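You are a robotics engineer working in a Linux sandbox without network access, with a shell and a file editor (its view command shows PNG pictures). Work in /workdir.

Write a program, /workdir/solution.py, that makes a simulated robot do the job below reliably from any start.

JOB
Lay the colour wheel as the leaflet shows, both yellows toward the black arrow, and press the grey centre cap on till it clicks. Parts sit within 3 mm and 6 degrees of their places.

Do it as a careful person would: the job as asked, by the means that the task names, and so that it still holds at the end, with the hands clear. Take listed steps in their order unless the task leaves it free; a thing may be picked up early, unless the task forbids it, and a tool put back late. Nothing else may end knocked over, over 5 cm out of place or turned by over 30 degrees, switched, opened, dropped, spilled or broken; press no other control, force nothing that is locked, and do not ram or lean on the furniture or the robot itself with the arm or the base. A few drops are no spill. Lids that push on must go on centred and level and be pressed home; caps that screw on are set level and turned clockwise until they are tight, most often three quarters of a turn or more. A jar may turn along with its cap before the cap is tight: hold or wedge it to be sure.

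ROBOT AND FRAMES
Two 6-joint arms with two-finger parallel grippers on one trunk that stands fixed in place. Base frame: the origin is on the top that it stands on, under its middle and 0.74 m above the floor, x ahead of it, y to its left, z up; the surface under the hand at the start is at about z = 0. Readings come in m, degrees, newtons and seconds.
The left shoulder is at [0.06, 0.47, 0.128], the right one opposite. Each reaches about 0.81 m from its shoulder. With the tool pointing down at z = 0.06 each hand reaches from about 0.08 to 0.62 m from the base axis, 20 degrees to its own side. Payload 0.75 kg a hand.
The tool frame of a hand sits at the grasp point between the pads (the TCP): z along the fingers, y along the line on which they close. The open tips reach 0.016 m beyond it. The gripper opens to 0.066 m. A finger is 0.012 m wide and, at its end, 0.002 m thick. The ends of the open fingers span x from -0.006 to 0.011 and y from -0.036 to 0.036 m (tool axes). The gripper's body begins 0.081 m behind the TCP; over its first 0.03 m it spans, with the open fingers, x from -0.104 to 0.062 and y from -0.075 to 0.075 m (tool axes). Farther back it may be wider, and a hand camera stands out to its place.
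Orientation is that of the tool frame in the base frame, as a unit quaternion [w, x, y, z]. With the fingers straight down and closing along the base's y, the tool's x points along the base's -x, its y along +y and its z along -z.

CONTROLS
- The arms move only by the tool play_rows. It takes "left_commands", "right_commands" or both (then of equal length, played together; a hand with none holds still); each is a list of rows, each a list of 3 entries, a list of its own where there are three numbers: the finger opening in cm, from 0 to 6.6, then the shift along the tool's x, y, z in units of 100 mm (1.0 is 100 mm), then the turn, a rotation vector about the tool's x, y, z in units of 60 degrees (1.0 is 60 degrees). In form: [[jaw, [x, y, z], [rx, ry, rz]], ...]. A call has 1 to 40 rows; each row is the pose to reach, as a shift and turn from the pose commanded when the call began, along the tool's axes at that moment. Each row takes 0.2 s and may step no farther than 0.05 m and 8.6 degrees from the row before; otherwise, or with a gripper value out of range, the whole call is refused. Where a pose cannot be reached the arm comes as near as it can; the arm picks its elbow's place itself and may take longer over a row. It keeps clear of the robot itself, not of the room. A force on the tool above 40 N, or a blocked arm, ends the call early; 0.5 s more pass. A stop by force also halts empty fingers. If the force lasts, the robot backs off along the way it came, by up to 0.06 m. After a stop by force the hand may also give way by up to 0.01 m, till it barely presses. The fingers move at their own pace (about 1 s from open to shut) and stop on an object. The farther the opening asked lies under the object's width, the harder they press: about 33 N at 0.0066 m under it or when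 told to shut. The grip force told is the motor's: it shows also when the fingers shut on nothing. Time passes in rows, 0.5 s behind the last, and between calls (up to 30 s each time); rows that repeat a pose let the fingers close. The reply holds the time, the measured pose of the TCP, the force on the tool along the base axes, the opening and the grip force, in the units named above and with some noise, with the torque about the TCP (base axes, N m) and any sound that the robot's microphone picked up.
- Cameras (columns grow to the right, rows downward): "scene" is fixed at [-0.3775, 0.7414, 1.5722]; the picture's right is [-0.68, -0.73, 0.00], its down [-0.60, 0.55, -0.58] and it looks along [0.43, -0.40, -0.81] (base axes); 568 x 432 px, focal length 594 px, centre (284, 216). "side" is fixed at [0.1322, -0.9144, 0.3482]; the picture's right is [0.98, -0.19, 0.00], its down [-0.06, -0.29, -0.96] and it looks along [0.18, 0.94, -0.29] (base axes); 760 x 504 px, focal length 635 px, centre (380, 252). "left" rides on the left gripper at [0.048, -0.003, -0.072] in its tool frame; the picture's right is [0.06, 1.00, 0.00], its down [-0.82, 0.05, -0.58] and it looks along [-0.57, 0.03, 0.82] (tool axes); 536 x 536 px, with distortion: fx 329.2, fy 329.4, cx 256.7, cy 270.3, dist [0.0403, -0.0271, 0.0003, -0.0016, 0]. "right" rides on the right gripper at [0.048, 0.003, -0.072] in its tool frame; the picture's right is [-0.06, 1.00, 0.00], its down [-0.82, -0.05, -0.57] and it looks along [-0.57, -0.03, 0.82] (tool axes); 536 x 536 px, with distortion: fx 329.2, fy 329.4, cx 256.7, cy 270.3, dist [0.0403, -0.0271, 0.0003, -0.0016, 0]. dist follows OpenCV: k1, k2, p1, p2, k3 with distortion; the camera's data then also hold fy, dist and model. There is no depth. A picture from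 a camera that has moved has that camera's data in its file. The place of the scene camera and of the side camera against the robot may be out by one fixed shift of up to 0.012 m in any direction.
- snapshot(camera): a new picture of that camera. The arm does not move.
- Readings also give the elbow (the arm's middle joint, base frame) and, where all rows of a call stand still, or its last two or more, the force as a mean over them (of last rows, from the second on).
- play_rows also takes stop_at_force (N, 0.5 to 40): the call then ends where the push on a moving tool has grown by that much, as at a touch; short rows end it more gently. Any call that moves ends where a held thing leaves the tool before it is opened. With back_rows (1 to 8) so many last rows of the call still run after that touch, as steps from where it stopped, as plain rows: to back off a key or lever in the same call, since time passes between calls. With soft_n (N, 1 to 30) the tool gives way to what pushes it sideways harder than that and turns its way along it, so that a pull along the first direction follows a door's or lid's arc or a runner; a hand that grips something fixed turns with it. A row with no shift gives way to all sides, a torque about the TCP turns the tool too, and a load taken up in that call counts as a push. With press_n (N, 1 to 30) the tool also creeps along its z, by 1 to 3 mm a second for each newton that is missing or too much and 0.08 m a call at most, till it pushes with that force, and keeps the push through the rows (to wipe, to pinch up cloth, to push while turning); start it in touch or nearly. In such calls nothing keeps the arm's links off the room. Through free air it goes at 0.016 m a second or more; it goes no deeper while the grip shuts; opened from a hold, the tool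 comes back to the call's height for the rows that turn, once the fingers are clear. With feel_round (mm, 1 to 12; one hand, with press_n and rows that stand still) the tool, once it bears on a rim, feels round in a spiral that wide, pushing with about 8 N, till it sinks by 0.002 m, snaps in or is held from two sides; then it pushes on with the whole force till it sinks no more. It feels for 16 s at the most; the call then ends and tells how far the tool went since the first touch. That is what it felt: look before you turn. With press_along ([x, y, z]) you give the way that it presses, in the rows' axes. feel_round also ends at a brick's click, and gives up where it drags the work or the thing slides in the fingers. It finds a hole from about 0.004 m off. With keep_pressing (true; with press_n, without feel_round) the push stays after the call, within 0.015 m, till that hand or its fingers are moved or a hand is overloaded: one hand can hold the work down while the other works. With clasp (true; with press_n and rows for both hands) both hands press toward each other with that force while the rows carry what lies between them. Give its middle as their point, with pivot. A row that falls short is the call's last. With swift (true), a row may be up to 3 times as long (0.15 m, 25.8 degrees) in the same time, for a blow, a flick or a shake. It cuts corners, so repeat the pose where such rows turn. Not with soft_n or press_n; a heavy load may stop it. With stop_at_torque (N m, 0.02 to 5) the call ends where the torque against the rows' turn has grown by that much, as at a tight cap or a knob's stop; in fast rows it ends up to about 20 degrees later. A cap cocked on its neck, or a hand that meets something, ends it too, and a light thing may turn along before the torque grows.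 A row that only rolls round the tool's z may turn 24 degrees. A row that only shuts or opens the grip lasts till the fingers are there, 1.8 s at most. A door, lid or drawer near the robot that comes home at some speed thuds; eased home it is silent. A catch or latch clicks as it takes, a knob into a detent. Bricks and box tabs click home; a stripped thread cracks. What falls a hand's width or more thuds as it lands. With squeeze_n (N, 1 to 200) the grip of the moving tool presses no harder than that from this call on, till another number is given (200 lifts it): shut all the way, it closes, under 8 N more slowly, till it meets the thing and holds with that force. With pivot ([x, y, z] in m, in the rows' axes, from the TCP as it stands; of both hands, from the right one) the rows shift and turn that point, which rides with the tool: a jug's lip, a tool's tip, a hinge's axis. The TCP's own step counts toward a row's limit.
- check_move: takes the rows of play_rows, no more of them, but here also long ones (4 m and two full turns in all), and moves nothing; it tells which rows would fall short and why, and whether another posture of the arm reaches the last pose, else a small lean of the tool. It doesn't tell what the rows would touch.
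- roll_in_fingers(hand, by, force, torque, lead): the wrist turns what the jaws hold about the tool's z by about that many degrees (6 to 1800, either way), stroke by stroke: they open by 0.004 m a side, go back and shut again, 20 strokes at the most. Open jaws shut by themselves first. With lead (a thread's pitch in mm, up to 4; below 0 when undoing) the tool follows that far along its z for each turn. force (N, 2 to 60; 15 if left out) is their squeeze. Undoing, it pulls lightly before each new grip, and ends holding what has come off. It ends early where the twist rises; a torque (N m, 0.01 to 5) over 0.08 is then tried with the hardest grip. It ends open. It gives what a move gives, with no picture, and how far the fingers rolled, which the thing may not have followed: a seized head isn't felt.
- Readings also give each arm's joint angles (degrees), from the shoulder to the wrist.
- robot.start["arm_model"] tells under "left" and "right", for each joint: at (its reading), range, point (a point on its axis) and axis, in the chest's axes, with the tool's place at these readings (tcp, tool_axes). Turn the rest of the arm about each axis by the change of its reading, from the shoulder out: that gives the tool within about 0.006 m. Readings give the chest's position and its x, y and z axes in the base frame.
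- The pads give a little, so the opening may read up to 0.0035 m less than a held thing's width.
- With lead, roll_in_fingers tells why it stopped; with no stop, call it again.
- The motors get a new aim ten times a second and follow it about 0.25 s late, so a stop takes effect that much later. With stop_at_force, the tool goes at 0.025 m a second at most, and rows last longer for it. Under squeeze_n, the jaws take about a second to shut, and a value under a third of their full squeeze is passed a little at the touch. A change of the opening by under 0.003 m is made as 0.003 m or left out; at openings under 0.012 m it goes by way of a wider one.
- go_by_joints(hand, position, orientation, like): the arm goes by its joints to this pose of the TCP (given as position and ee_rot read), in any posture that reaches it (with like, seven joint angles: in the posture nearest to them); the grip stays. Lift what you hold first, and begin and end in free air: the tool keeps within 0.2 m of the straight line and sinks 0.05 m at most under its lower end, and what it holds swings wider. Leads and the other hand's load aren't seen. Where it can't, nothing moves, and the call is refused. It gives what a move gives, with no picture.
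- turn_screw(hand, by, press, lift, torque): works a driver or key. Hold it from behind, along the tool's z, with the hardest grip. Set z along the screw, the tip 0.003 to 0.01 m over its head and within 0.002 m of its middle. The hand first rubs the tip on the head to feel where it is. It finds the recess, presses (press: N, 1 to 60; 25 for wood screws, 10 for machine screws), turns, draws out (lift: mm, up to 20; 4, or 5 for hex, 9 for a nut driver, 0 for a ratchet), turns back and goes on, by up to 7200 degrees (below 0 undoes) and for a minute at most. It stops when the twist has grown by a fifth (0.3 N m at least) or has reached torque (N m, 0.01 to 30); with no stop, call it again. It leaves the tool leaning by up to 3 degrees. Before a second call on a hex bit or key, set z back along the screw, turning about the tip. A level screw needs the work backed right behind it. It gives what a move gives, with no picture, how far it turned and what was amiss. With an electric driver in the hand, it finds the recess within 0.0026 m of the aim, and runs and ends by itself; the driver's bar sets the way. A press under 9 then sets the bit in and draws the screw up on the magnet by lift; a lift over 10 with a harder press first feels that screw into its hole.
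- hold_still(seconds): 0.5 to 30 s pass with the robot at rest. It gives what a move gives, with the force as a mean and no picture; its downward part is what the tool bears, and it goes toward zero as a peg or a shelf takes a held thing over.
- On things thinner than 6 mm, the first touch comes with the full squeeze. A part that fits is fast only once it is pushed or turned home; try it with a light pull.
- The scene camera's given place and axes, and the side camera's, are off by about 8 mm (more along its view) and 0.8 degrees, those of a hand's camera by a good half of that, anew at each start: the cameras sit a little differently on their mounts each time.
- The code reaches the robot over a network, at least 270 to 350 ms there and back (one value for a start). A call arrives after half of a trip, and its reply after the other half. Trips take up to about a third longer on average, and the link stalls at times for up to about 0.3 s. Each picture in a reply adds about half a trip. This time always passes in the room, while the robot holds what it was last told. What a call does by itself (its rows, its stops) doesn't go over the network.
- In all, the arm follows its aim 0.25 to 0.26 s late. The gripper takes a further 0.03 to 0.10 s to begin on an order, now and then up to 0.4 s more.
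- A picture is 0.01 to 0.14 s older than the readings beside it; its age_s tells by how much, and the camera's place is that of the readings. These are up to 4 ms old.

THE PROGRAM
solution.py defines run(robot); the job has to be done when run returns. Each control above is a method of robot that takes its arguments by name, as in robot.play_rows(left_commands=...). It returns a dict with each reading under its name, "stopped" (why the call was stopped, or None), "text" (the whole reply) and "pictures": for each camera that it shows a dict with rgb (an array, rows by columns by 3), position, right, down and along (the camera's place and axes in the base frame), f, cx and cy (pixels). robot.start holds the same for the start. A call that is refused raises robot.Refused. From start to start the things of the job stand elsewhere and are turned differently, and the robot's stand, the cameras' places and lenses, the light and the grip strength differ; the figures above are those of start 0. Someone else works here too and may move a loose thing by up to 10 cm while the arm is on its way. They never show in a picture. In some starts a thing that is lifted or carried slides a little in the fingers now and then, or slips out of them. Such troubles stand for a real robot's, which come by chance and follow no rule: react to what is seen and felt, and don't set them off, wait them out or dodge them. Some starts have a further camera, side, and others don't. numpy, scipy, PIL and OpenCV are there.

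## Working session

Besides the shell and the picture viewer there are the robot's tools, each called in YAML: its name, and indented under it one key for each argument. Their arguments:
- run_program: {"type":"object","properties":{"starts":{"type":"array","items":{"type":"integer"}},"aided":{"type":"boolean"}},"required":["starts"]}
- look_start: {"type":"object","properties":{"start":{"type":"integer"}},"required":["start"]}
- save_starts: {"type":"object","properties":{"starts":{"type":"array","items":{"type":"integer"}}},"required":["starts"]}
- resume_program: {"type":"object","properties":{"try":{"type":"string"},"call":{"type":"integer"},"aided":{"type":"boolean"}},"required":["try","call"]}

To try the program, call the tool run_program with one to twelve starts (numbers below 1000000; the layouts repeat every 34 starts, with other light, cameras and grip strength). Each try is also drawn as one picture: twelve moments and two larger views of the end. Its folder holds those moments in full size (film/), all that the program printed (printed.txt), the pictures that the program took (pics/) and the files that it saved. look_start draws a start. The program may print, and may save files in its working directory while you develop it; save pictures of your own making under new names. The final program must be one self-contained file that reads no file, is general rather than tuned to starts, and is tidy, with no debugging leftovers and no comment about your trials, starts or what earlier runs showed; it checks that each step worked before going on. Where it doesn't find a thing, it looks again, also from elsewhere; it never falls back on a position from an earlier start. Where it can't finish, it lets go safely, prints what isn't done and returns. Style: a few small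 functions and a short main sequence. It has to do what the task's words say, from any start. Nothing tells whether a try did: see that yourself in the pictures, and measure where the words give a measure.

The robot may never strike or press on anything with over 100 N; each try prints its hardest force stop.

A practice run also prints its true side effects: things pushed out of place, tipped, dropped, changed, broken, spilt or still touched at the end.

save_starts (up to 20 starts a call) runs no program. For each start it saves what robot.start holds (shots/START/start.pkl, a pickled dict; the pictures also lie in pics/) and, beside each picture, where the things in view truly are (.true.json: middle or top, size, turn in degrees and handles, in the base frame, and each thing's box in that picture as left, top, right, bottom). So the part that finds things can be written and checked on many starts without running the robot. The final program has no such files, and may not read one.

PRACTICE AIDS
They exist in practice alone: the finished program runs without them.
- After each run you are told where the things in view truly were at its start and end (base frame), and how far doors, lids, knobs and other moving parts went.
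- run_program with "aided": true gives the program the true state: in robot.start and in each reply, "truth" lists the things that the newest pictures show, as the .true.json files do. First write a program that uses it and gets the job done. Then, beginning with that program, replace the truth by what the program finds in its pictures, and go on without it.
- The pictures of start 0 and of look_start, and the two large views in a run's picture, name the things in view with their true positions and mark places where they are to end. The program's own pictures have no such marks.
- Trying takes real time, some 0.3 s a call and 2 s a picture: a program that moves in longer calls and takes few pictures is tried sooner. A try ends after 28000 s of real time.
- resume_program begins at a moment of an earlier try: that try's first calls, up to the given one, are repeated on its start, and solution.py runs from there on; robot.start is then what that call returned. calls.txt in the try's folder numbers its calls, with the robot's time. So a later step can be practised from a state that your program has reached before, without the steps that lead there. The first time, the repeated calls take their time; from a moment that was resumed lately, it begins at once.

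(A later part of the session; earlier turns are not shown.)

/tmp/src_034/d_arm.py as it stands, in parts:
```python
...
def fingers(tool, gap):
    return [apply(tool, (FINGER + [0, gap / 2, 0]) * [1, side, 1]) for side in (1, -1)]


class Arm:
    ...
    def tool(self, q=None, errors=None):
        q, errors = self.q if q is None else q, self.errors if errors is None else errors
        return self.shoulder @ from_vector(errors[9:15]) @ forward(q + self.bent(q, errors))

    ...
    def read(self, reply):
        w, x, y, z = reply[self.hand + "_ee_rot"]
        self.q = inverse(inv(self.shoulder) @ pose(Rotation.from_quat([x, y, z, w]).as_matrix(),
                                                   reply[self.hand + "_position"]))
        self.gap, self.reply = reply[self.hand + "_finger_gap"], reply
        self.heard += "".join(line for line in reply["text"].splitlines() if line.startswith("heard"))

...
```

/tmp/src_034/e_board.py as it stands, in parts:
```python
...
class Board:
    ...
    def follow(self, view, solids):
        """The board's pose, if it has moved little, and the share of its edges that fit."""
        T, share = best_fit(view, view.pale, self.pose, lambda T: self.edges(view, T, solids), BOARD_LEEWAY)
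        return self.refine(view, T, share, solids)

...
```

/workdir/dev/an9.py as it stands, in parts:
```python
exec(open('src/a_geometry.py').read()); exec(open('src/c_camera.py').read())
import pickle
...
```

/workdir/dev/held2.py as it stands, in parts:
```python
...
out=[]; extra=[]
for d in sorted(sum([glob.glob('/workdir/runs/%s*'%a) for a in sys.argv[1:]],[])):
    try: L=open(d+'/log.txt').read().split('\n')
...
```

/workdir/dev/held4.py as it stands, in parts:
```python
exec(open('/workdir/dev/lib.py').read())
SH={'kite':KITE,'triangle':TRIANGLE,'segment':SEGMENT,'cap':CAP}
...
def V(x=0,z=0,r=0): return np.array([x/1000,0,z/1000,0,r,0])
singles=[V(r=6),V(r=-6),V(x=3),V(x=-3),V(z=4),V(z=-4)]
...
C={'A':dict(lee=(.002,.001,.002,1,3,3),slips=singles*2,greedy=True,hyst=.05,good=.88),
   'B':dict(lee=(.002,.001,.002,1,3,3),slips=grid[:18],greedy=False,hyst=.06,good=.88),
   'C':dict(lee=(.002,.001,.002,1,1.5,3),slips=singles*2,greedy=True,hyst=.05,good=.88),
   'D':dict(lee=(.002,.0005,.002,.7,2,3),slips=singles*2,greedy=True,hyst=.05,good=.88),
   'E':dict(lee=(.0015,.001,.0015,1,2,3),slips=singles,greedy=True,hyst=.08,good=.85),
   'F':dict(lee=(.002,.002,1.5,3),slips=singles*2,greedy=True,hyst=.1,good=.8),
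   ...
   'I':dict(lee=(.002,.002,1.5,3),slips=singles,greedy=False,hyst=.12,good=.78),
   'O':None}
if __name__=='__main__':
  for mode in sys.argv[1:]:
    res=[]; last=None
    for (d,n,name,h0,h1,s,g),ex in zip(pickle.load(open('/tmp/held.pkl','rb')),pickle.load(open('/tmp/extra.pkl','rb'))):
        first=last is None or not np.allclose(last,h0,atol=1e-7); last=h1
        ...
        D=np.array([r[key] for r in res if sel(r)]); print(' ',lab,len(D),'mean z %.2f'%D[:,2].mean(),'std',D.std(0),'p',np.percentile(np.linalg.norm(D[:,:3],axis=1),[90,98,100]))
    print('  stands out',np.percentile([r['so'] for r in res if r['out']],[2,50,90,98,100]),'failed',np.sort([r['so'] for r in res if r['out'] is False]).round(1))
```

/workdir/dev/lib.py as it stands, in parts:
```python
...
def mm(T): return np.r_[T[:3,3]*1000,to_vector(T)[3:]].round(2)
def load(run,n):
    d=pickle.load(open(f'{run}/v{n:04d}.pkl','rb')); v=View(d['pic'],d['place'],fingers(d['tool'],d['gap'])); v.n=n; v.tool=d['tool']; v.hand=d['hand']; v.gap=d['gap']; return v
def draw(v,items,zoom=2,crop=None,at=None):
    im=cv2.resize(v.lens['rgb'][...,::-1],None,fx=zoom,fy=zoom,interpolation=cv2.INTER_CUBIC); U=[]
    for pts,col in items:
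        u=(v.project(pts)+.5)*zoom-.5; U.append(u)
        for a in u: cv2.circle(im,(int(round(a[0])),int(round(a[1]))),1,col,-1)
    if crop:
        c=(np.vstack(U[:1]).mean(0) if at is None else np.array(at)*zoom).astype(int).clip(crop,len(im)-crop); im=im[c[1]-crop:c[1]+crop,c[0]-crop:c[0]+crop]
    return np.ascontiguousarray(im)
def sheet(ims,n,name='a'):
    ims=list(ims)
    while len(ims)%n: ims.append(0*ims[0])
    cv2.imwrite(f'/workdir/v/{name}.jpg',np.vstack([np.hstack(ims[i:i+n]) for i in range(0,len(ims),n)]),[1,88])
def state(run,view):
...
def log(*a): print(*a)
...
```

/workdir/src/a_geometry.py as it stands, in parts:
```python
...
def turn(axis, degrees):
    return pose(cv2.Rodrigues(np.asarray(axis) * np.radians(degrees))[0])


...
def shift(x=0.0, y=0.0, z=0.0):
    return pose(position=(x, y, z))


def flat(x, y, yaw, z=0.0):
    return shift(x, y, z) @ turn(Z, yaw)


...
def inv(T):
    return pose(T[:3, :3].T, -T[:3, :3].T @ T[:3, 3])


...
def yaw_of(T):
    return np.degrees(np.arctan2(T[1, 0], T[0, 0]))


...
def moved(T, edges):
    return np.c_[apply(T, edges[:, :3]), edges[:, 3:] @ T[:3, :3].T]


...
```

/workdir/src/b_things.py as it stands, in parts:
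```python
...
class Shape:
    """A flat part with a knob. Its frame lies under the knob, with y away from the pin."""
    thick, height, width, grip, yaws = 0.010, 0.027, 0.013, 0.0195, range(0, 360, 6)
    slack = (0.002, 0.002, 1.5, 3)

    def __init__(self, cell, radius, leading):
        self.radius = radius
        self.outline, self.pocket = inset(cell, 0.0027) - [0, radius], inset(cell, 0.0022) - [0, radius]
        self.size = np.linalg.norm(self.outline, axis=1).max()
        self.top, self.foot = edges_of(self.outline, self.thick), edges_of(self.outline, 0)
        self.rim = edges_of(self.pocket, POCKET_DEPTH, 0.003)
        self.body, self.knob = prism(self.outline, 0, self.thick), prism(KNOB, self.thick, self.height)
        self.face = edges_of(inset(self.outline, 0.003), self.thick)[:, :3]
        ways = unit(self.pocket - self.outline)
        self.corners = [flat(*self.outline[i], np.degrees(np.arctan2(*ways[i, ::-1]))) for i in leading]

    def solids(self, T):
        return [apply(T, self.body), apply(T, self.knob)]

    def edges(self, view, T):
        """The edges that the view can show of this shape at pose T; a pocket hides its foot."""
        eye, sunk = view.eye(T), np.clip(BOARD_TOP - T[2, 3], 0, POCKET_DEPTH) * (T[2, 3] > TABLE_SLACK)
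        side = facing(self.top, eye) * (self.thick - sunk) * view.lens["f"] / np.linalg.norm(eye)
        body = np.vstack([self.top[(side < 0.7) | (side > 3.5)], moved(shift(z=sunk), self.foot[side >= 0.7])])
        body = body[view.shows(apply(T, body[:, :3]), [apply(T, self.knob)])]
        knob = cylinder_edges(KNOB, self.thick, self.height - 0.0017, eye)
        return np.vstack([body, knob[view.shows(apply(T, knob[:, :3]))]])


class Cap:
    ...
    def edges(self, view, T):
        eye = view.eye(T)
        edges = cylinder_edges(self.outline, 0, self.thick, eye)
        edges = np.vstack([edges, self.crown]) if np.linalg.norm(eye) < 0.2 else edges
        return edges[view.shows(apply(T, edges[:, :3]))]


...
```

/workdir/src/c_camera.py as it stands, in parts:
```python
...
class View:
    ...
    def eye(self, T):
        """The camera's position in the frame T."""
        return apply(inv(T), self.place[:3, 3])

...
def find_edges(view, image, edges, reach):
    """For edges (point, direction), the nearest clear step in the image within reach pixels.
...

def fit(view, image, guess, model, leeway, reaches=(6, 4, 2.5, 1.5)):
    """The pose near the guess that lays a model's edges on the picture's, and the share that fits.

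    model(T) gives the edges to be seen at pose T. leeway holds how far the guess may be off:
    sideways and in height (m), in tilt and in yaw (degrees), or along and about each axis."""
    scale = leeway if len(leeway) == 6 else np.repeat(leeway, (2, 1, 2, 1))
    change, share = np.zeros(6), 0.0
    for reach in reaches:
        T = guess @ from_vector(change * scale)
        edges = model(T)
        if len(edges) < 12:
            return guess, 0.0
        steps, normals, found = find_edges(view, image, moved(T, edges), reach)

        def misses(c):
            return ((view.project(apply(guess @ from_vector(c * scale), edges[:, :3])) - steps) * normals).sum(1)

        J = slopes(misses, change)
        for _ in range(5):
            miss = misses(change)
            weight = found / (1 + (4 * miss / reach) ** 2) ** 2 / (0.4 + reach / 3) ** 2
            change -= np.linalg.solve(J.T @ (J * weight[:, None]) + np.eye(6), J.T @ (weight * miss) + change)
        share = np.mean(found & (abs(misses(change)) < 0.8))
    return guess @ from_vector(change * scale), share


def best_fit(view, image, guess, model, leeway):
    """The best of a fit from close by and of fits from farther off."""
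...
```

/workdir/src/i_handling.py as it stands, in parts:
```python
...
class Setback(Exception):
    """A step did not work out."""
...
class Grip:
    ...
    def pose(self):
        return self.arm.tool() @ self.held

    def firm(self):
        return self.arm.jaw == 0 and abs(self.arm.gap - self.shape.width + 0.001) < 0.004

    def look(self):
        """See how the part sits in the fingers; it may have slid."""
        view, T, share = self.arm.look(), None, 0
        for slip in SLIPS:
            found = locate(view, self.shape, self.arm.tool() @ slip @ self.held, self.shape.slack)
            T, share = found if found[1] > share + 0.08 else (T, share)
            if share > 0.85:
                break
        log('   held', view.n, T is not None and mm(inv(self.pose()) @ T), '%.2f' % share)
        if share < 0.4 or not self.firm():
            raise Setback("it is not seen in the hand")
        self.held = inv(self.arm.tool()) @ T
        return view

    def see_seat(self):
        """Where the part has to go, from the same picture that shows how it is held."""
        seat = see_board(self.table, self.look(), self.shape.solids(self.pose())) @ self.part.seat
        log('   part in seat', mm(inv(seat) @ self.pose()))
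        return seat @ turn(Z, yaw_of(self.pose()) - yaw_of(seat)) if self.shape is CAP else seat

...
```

View /workdir/v/a.jpg

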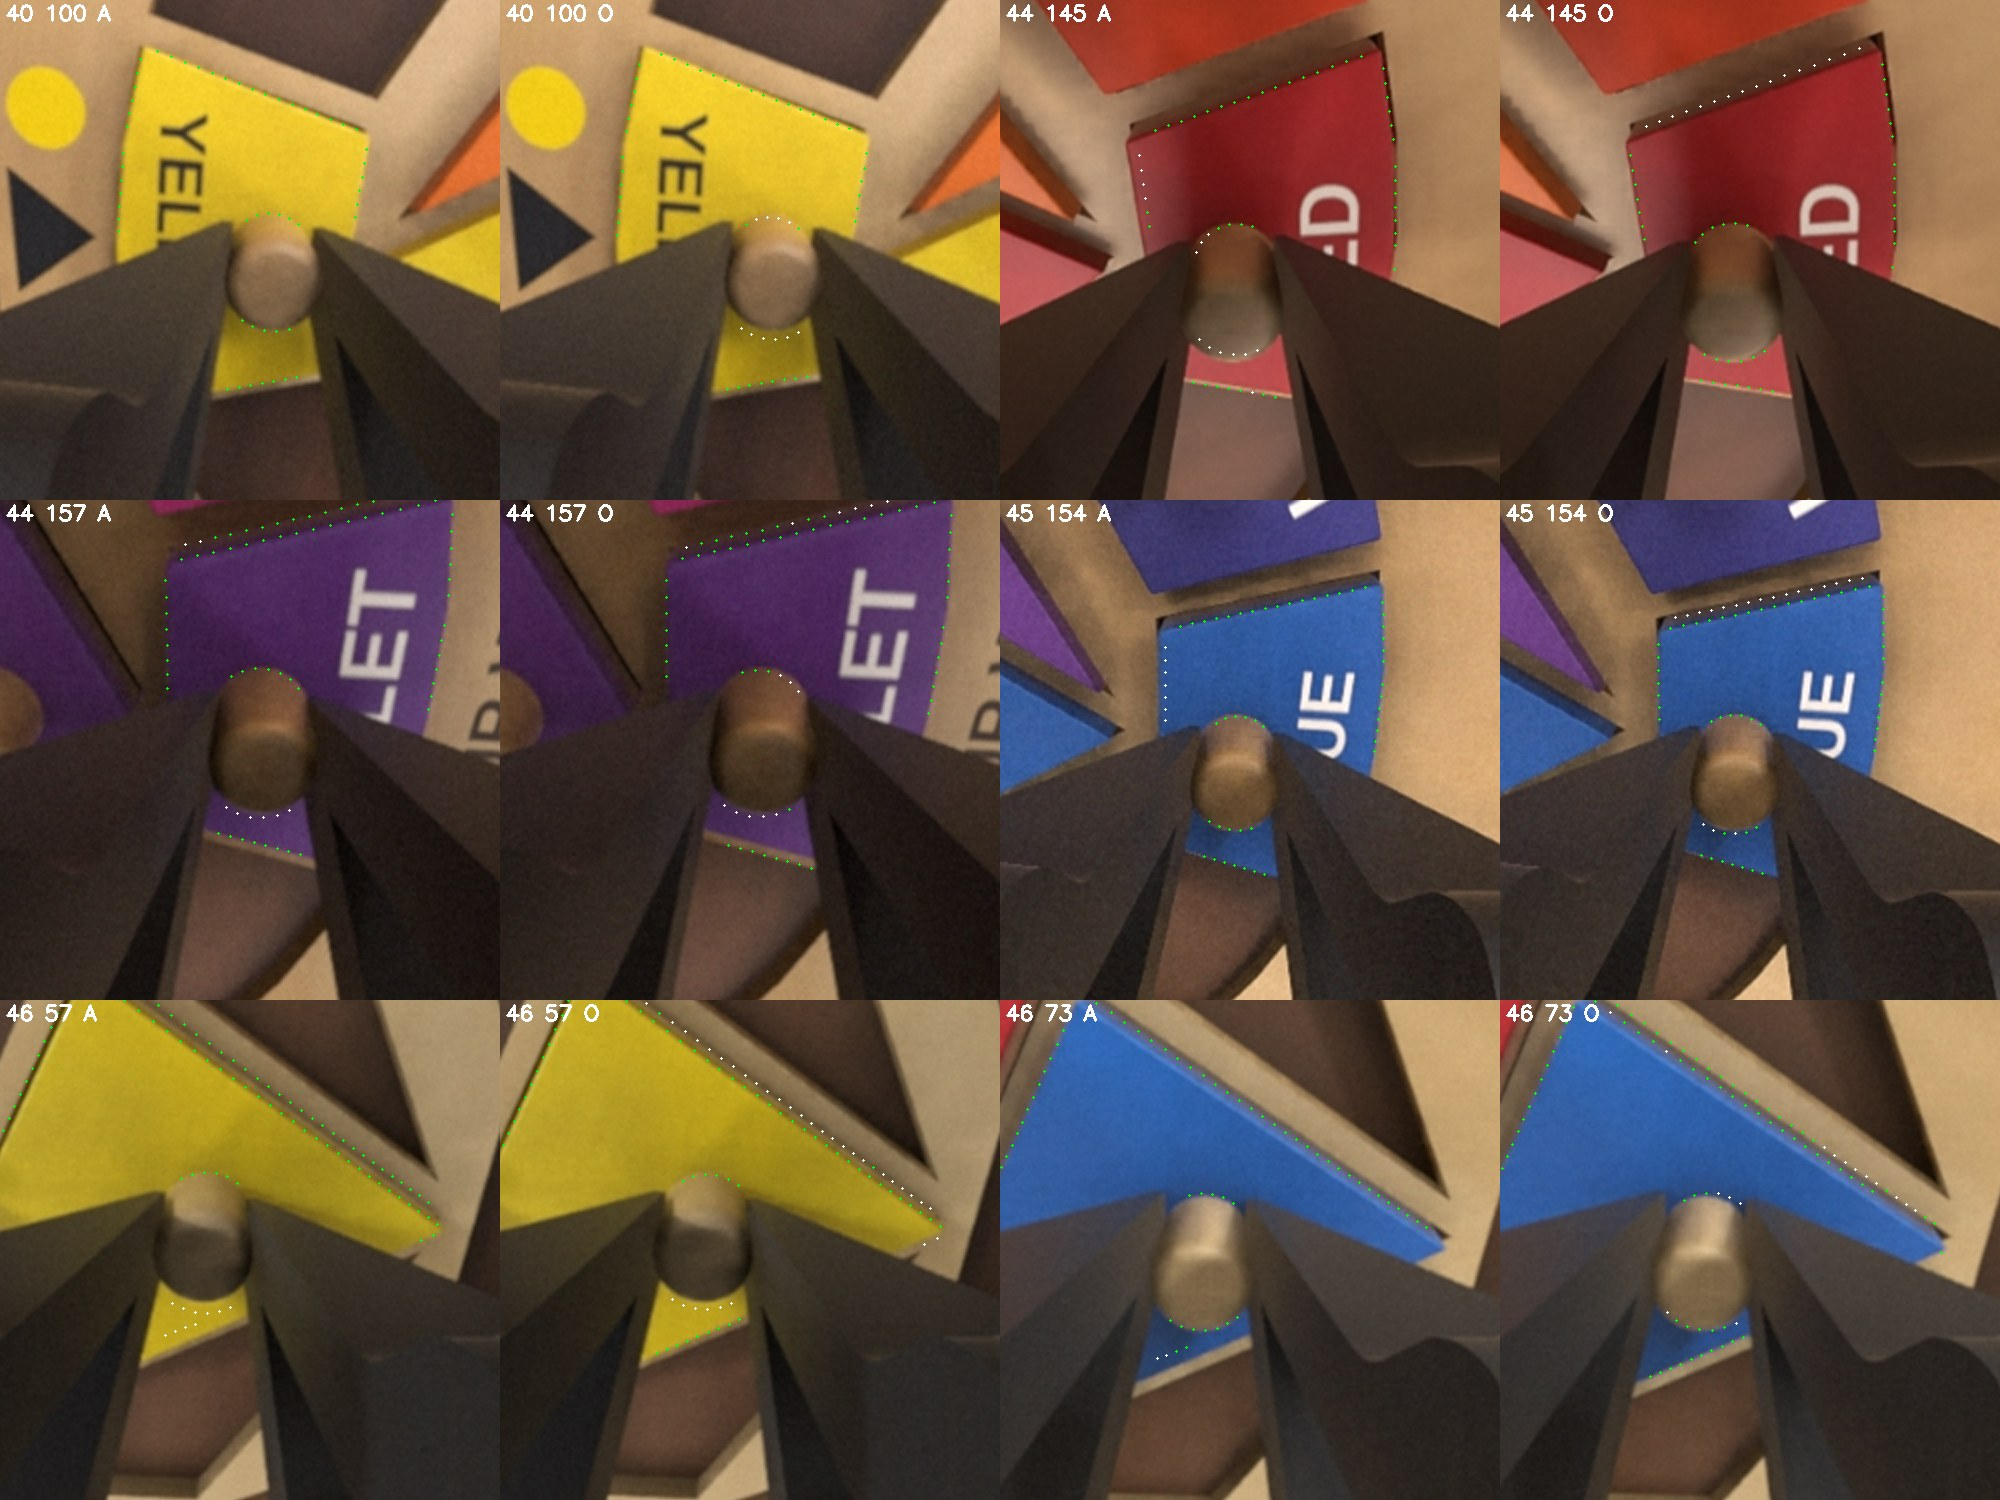

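```bash
cd /workdir; python3 - <<'E'
p='src/c_camera.py'; s=open(p).read()
s=s.replace("""        share = np.mean(found & (abs(misses(change)) < 0.8))
""","""        leverage = (J @ np.linalg.inv(J.T @ J + np.eye(6)) * J).sum(1)
        share = np.average(found & (abs(misses(change)) < 0.8), weights=leverage ** POWER[0])
""").replace("def fit(view","POWER = [0]\n\n\ndef fit(view")
open(p,'w').write(s)
s=open('dev/held4.py').read()
s=s.replace("   'O':None}","""   'J':dict(lee=(.002,.001,.002,1,3,3),slips=[V(r=9),V(r=-9)]+singles[2:]+grid2,greedy=False,hyst=.1,good=.8,power=1),
   'K':dict(lee=(.002,.001,.002,1,3,3),slips=[V(r=9),V(r=-9)]+singles[2:]+grid2,greedy=False,hyst=.1,good=.8,power=.6),
   'L':dict(lee=(.002,.001,.002,1,2,3),slips=[V(r=6),V(r=-6),V(r=11),V(r=-11)]+singles[2:],greedy=False,hyst=.1,good=.8,power=1),
   'M':dict(lee=(.002,.001,.002,1,4,3),slips=singles*2,greedy=True,hyst=.1,good=.8,power=1),
   'O':None}""").replace("C={'A'","grid2=[V(x,0,r) for x in (-3,3) for r in (9,-9)]\nC={'A'").replace("    res=[]; last=None\n","    res=[]; last=None; POWER[0]=(C[mode] or {}).get('power',0)\n")
s=s.replace("    print('  stands out'","    print('  tilts',[(r['run'][-2:],r['n'],round(np.linalg.norm(r['nom'][3:5])),{None:'a',True:'in',False:'out'}[r['out']]) for r in res if np.linalg.norm(r['nom'][3:5])>4.2].__repr__().replace(\"'\",'').replace(',',''))\n    print('  stands out'")
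open('dev/held4.py','w').write(s)
E
export OMP_NUM_THREADS=1 OPENBLAS_NUM_THREADS=1; python3 dev/held4.py J K > /tmp/o1 & python3 dev/held4.py L M > /tmp/o2; wait; cat /tmp/o1 /tmp/o2
```

```text
J 1265 [  3   3   9 106 379 765] fits 2.1
  first 365 mean z -0.21 std [1.04 0.8  1.39 0.84 0.63 0.62] p [2.96 3.95 6.38]
  air 597 mean z 0.04 std [0.18 0.23 0.65 0.48 0.51 0.69] p [0.74 2.03 8.65]
  in 281 mean z 0.74 std [0.7  0.59 1.05 0.9  0.99 0.49] p [2.1  3.33 8.47]
  tilts [(42 147 5 a) (42 148 5 a) (42 149 6 a) (46 67 4 a) (46 68 4 a) (46 69 7 out) (46 70 7 a) (46 113 5 a) (47 120 12 in) (49 174 8 out) (49 175 10 a) (49 176 11 out) (49 177 10 a) (49 178 9 out) (49 179 10 a) (49 180 11 out) (49 181 10 a) (49 182 10 out) (52 63 4 in) (52 123 12 a) (52 124 12 a) (52 125 13 a) (56 120 10 out) (56 121 11 a) (56 122 10 out) (56 123 11 a) (56 124 9 out) (56 125 10 a) (56 126 9 out) (56 127 10 a) (56 128 10 out) (57 180 11 in)]
  stands out [-0.99  1.11  2.25  4.02  8.64] failed [ 1.1  1.7  6.5  6.6  7.   7.   7.1  7.2  7.4  7.4  7.5  7.6  7.9  8.2  8.3  8.5  8.5  8.6  8.6  8.7  8.8 10. ]
K 1265 [  3   0  10 107 391 754] fits 2.0
  first 365 mean z -0.21 std [1.04 0.8  1.37 0.84 0.68 0.62] p [2.9  3.91 6.38]
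  air 597 mean z 0.04 std [0.18 0.24 0.65 0.51 0.58 0.68] p [0.78 2.02 8.65]
  in 281 mean z 0.77 std [0.68 0.59 1.04 0.89 0.82 0.48] p [2.11 3.25 8.47]
  tilts [(42 147 5 a) (42 148 5 a) (42 149 6 a) (46 69 7 out) (46 70 7 a) (46 113 5 a) (47 120 12 in) (49 174 9 out) (49 175 10 a) (49 176 11 out) (49 177 10 a) (49 178 14 out) (49 179 10 a) (49 180 11 out) (49 181 10 a) (49 182 10 out) (52 63 4 in) (52 123 12 a) (52 124 12 a) (52 125 13 a) (56 120 10 out) (56 121 11 a) (56 122 10 out) (56 123 11 a) (56 124 9 out) (56 125 10 a) (56 126 9 out) (56 127 10 a) (56 128 10 out)]
  stands out [-0.93  1.17  2.28  3.99  8.4 ] failed [ 1.1  1.7  6.5  6.6  7.   7.1  7.1  7.2  7.2  7.4  7.6  7.8  8.2  8.3  8.5  8.6  8.6  8.7  8.7  8.8  9.1 10.2]
L 1265 [  3   2  14 105 373 768] fits 2.0
  first 365 mean z -0.21 std [1.04 0.8  1.4  0.9  0.57 0.62] p [3.   3.92 6.39]
  air 597 mean z 0.01 std [0.17 0.28 0.53 0.81 0.47 0.68] p [0.71 2.04 5.26]
  in 281 mean z 0.69 std [0.71 0.61 1.03 1.17 1.01 0.5 ] p [2.08 3.3  7.25]
  tilts [(42 147 5 a) (42 148 5 a) (42 149 6 a) (42 178 5 a) (46 57 5 in) (46 69 7 out) (46 70 7 a) (46 81 6 in) (46 113 5 a) (47 120 13 in) (49 174 11 out) (49 175 10 a) (49 176 11 out) (49 177 10 a) (49 178 10 out) (49 179 10 a) (49 180 10 out) (49 181 10 a) (49 182 10 out) (50 110 5 a) (51 93 9 a) (51 94 9 in) (51 149 4 in) (52 63 4 in) (52 123 12 a) (52 124 12 a) (52 125 12 a) (52 126 6 out) (55 104 10 a) (55 105 5 in) (56 120 7 out) (56 121 7 a) (56 122 8 out) (56 123 10 a) (56 124 9 out) (56 125 10 a) (56 126 9 out) (56 127 10 a) (56 128 10 out) (57 111 5 a) (57 180 11 in)]
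  stands out [-1.01  1.06  2.21  3.95  8.79] failed [ 0.9  1.6  6.5  6.6  6.8  7.   7.1  7.1  7.5  7.6  7.9  8.1  8.2  8.2  8.3  8.3  8.4  8.5  8.5  8.6  8.8 10. ]
M 1265 [  1   3  10 114 368 769] fits 2.3
  first 365 mean z -0.20 std [1.05 0.8  1.4  0.88 0.65 0.62] p [2.98 4.12 6.4 ]
  air 597 mean z 0.04 std [0.24 0.34 0.61 0.68 0.56 0.72] p [0.71 2.09 6.36]
  in 281 mean z 0.72 std [0.73 0.58 1.04 0.84 0.88 0.47] p [2.09 3.04 8.52]
  tilts [(42 147 5 a) (42 148 5 a) (42 149 6 a) (42 150 8 out) (42 151 8 a) (42 152 9 out) (42 153 4 a) (43 127 4 in) (46 69 6 out) (46 70 7 a) (47 120 10 in) (49 174 9 out) (49 175 10 a) (49 176 11 out) (49 177 10 a) (49 178 9 out) (49 179 10 a) (49 180 11 out) (49 181 10 a) (49 182 10 out) (50 110 4 a) (50 114 6 a) (52 63 4 in) (52 123 12 a) (52 124 12 a) (52 125 13 a) (56 120 7 out) (56 121 7 a) (56 122 9 out) (56 123 11 a) (56 124 9 out) (56 125 10 a) (56 126 9 out) (56 127 10 a) (56 128 11 out) (57 95 4 in)]
  stands out [-0.98  1.11  2.28  3.74  8.46] failed [ 1.1  1.7  6.1  6.7  6.8  6.8  7.   7.   7.2  7.4  7.7  7.9  8.2  8.2  8.2  8.3  8.3  8.5  8.6  8.7  8.9 10.1]
```

```bash
cd /workdir; python3 - <<'E'
p='src/c_camera.py'; s=open(p).read()
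s=s.replace("POWER = [0]\n\n\n","").replace("weights=leverage ** POWER[0])","weights=leverage ** 0.5)")
s=s.replace("""    sideways and in height (m), in tilt and in yaw (degrees), or along and about each axis.\"\"\"""","""    sideways and in height (m), in tilt and in yaw (degrees), or along and about each axis.
    In the share, the edges that tell much about the pose count for more.\"\"\"""")
open(p,'w').write(s)
p='src/i_handling.py'; s=open(p).read()
a=s.index("SLIPS = "); b=s.index("\n",a)
s=s[:a]+"""# How a part may have slid or tipped between the pads: along x and z (m), about y (degrees).
SLIPS = [shift(x, 0, z) @ turn(Y, tip) for x, z, tip in
         [(0, 0, 0), (0, 0, 9), (0, 0, -9), (0.003, 0, 0), (-0.003, 0, 0), (0, 0.004, 0), (0, -0.004, 0),
          *product((-0.003, 0.003), [0], (9, -9))]]"""+s[b:]
a=s.index('        """See how the part sits'); b=s.index("    def see_seat")
s=s[:a]+'''        """See how the part sits in the fingers."""
        view, shape, share = self.arm.look(), self.shape, 0
        pinch = flat(0, 0, yaw_of(inv(self.held) @ turn(Z, 90)) - 90, shape.grip)
        before = best = self.pose() @ pinch
        for slip in SLIPS:
            found = best_fit(view, view.contrast, before @ slip,
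                             lambda T: moved(inv(pinch), shape.edges(view, T @ inv(pinch))), shape.slack)
            best, share = found if found[1] > share + 0.1 else (best, share)
            if share > 0.8:
                break
        log('   held', view.n, mm(inv(self.pose()) @ best @ inv(pinch)), '%.2f' % share)
        if share < 0.4 or not self.firm():
            raise Setback("it is not seen in the hand")
        self.held = inv(self.arm.tool()) @ best @ inv(pinch)
        return view

'''+s[b:]
open(p,'w').write(s)
p='src/b_things.py'; s=open(p).read()
s=s.replace("slack = (0.002, 0.002, 1.5, 3)","slack = (0.002, 0.001, 0.002, 1, 3, 3)")
open(p,'w').write(s)
E
for a in "51 155" "55 89" "55 145"; do set -- $a; grep -B7 "^FAIL.* $2 " runs/035_start$1/log.txt | cut -c1-110; echo; done
cat > /tmp/s.py <<'E'
exec(open('/workdir/dev/lib.py').read())
ims=[]
for r,n in (('035_start51',154),('035_start55',88),('035_start55',144)):
    v=load('/workdir/runs/'+r,n); t=state('/workdir/runs/'+r,n); T,sh=t.board.follow(v,[]); print(sh,mm(inv(t.board.pose)@T))
    e=moved(T,t.board.edges(v,T)); st,no,fo=find_edges(v,v.pale,e,1.5)
    ims.append(draw(v,[(e[:,:3],(0,255,0)),(e[~fo,:3],(255,255,255))],1.25))
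sheet(ims,3)
E
python3 /tmp/s.py
```

```text
   held 152 [-0.37 -0.72  1.12  0.66  0.83  0.33] 0.92
   held 153 [ 0.02  0.   -0.12 -0.01  0.12  0.05] 0.92
   board [ 0.28 -0.73 -0.36 -0.11  0.08  0.14] 0.55
   part in seat [-0.4   0.82 49.04  0.01  0.88 -0.24]
  try 0 corner heading -146 9
   held 154 [ 0.07  0.02  0.01  0.04 -0.32  0.11] 0.90
   board [ 0.01  0.24 -0.29  0.07  0.04 -0.05] 0.43
FAIL indigo segment Setback('the board is not where it was') 155 ['', '']

   board [-0.03  0.08 -0.19 -0.25  0.03  0.01] 0.81
RESULT 86 violet triangle [-0.18  0.78 -1.02  0.07 -0.   -0.12] 0.97 -1.0
== state 304 green triangle
green triangle right False [ -44.58 -166.38   -3.12] [73. 31. 92.  8. 54. 99.]
  seen 87 [ 2.87 -0.6  -2.03  0.02 -0.27 -0.25] abs [ 608.8  -236.44   -2.76]
  gap 0.0113 33.4 [ 1.21  1.42  0.88  0.   -0.01 -0.  ]
   held 88 [-0.29 -0.13  0.08  0.11  0.    0.1 ] 0.18
FAIL green triangle Setback('it is not seen in the hand') 89 ['', '']

   part in seat [-3.28  1.28 30.96  7.21  6.13  0.01]
    low [-2.29  0.73 12.04 -0.05  9.04 -0.19]
    dip [-0.76  1.09  0.76  0.11  8.41 -0.25] 0
    push [-0.57  0.62  0.41 -0.04  8.8  -0.16]
    level [ 1.02  1.82  1.44  0.12 -0.22  0.11] [-12.6, 15.3, 2.2]
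   held 144 [-0.5   0.1   0.09  0.08  0.79 -0.42] 0.92
   board [ 0.35  0.29 -0.69 -0.01  0.02 -0.57] 0.43
FAIL scarlet segment Setback('the board is not where it was') 145 ['', '']

0.47398475049753347 [ 0.2  -0.54 -0.18  0.06 -0.09  0.02]
0.0 [0. 0. 0. 0. 0. 0.]Traceback (most recent call last):
  File "/tmp/s.py", line 5, in <module>
    e=moved(T,t.board.edges(v,T)); st,no,fo=find_edges(v,v.pale,e,1.5)
                                            ~~~~~~~~~~^^^^^^^^^^^^^^^^
  File "/workdir/src/c_camera.py", line 88, in find_edges
    profile = sum(sample(image, line + k * along[:, None]) for k in (-1.5, 0, 1.5)) / 3
              ~~~^^^^^^^^^^^^^^^^^^^^^^^^^^^^^^^^^^^^^^^^^^^^^^^^^^^^^^^^^^^^^^^^^^
  File "/workdir/src/c_camera.py", line 88, in <genexpr>
    profile = sum(sample(image, line + k * along[:, None]) for k in (-1.5, 0, 1.5)) / 3
                  ~~~~~~^^^^^^^^^^^^^^^^^^^^^^^^^^^^^^^^^^
  File "/workdir/src/c_camera.py", line 75, in sample
    return cv2.remap(image, pixels, None, cv2.INTER_LINEAR, borderMode=cv2.BORDER_REPLICATE)
           ~~~~~~~~~^^^^^^^^^^^^^^^^^^^^^^^^^^^^^^^^^^^^^^^^^^^^^^^^^^^^^^^^^^^^^^^^^^^^^^^^
cv2.error: OpenCV(4.12.0) /io/opencv/modules/imgproc/src/imgwarp.cpp:1703: error: (-215:Assertion failed) !_map1.empty() in function 'remap'
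```

View /workdir/v/a.jpg

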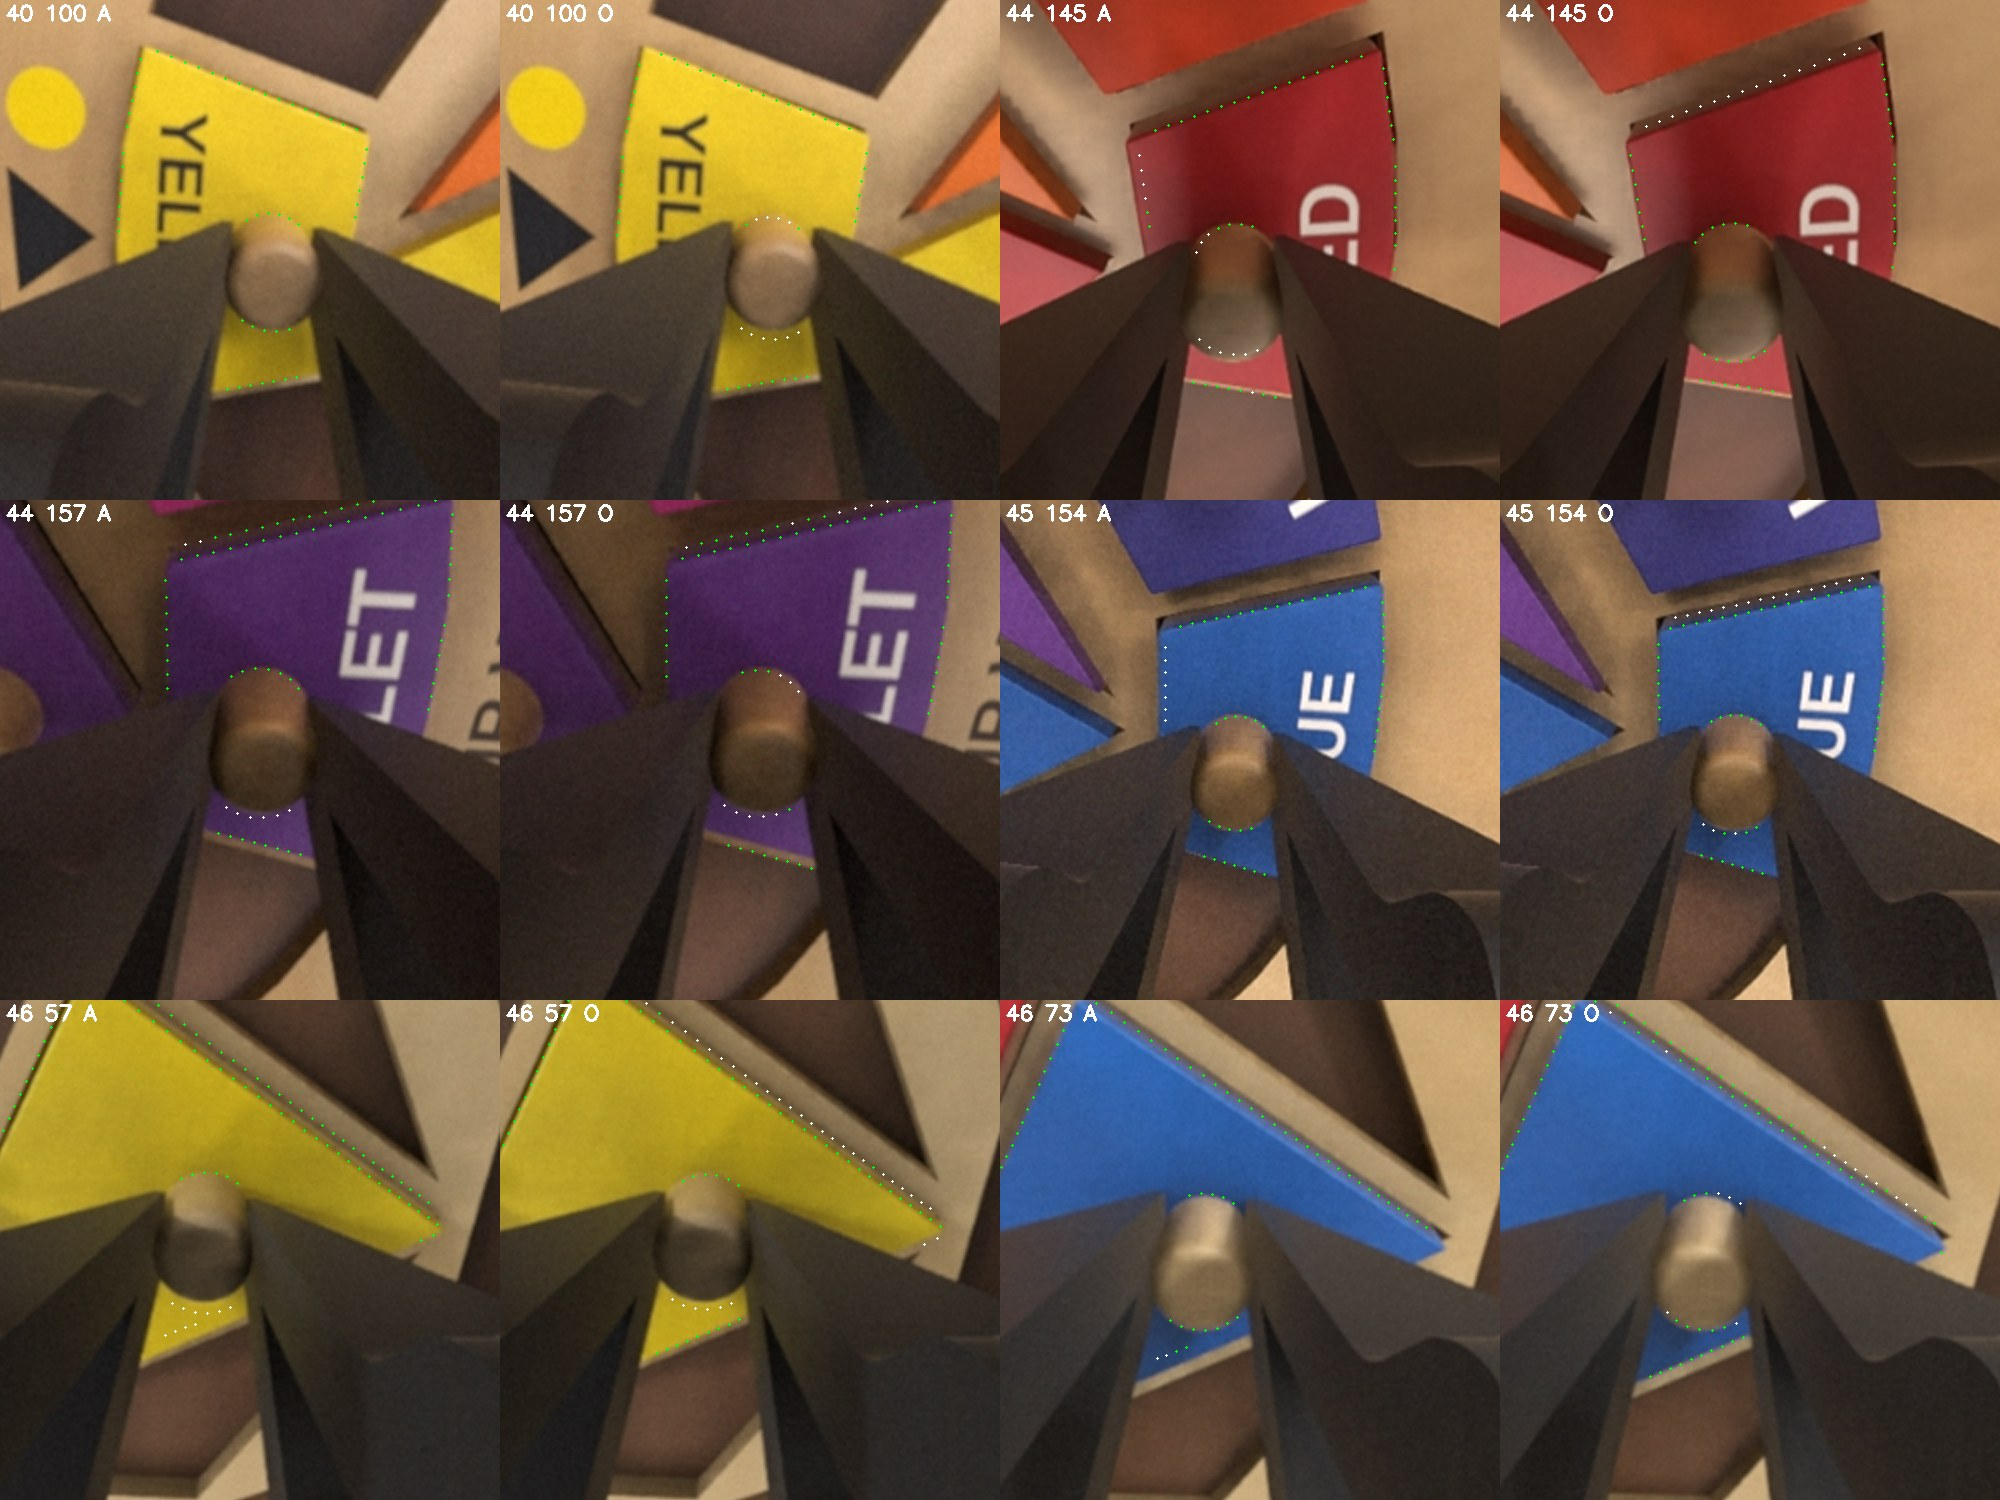

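```bash
cd /workdir; cat > /tmp/s.py <<'E'
exec(open('/workdir/dev/lib.py').read())
ims=[]
for r,n in (('035_start51',154),('035_start55',144)):
    v=load('/workdir/runs/'+r,n); t=state('/workdir/runs/'+r,n); T,sh=t.board.follow(v,[]); print(sh,mm(inv(t.board.pose)@T))
    e=moved(T,t.board.edges(v,T)); st,no,fo=find_edges(v,v.pale,e,1.5)
    ims.append(draw(v,[(e[:,:3],(0,255,0)),(e[~fo,:3],(255,255,255))],1.25))
for n in (87,88): ims.append(draw(load('/workdir/runs/035_start55',n),[],1.25))
sheet(ims,2)
E
python3 /tmp/s.py
```

```text
0.47398475049753347 [ 0.2  -0.54 -0.18  0.06 -0.09  0.02]
0.4761233358941529 [-0.13  0.91 -0.4  -0.28  0.06 -1.19]
```

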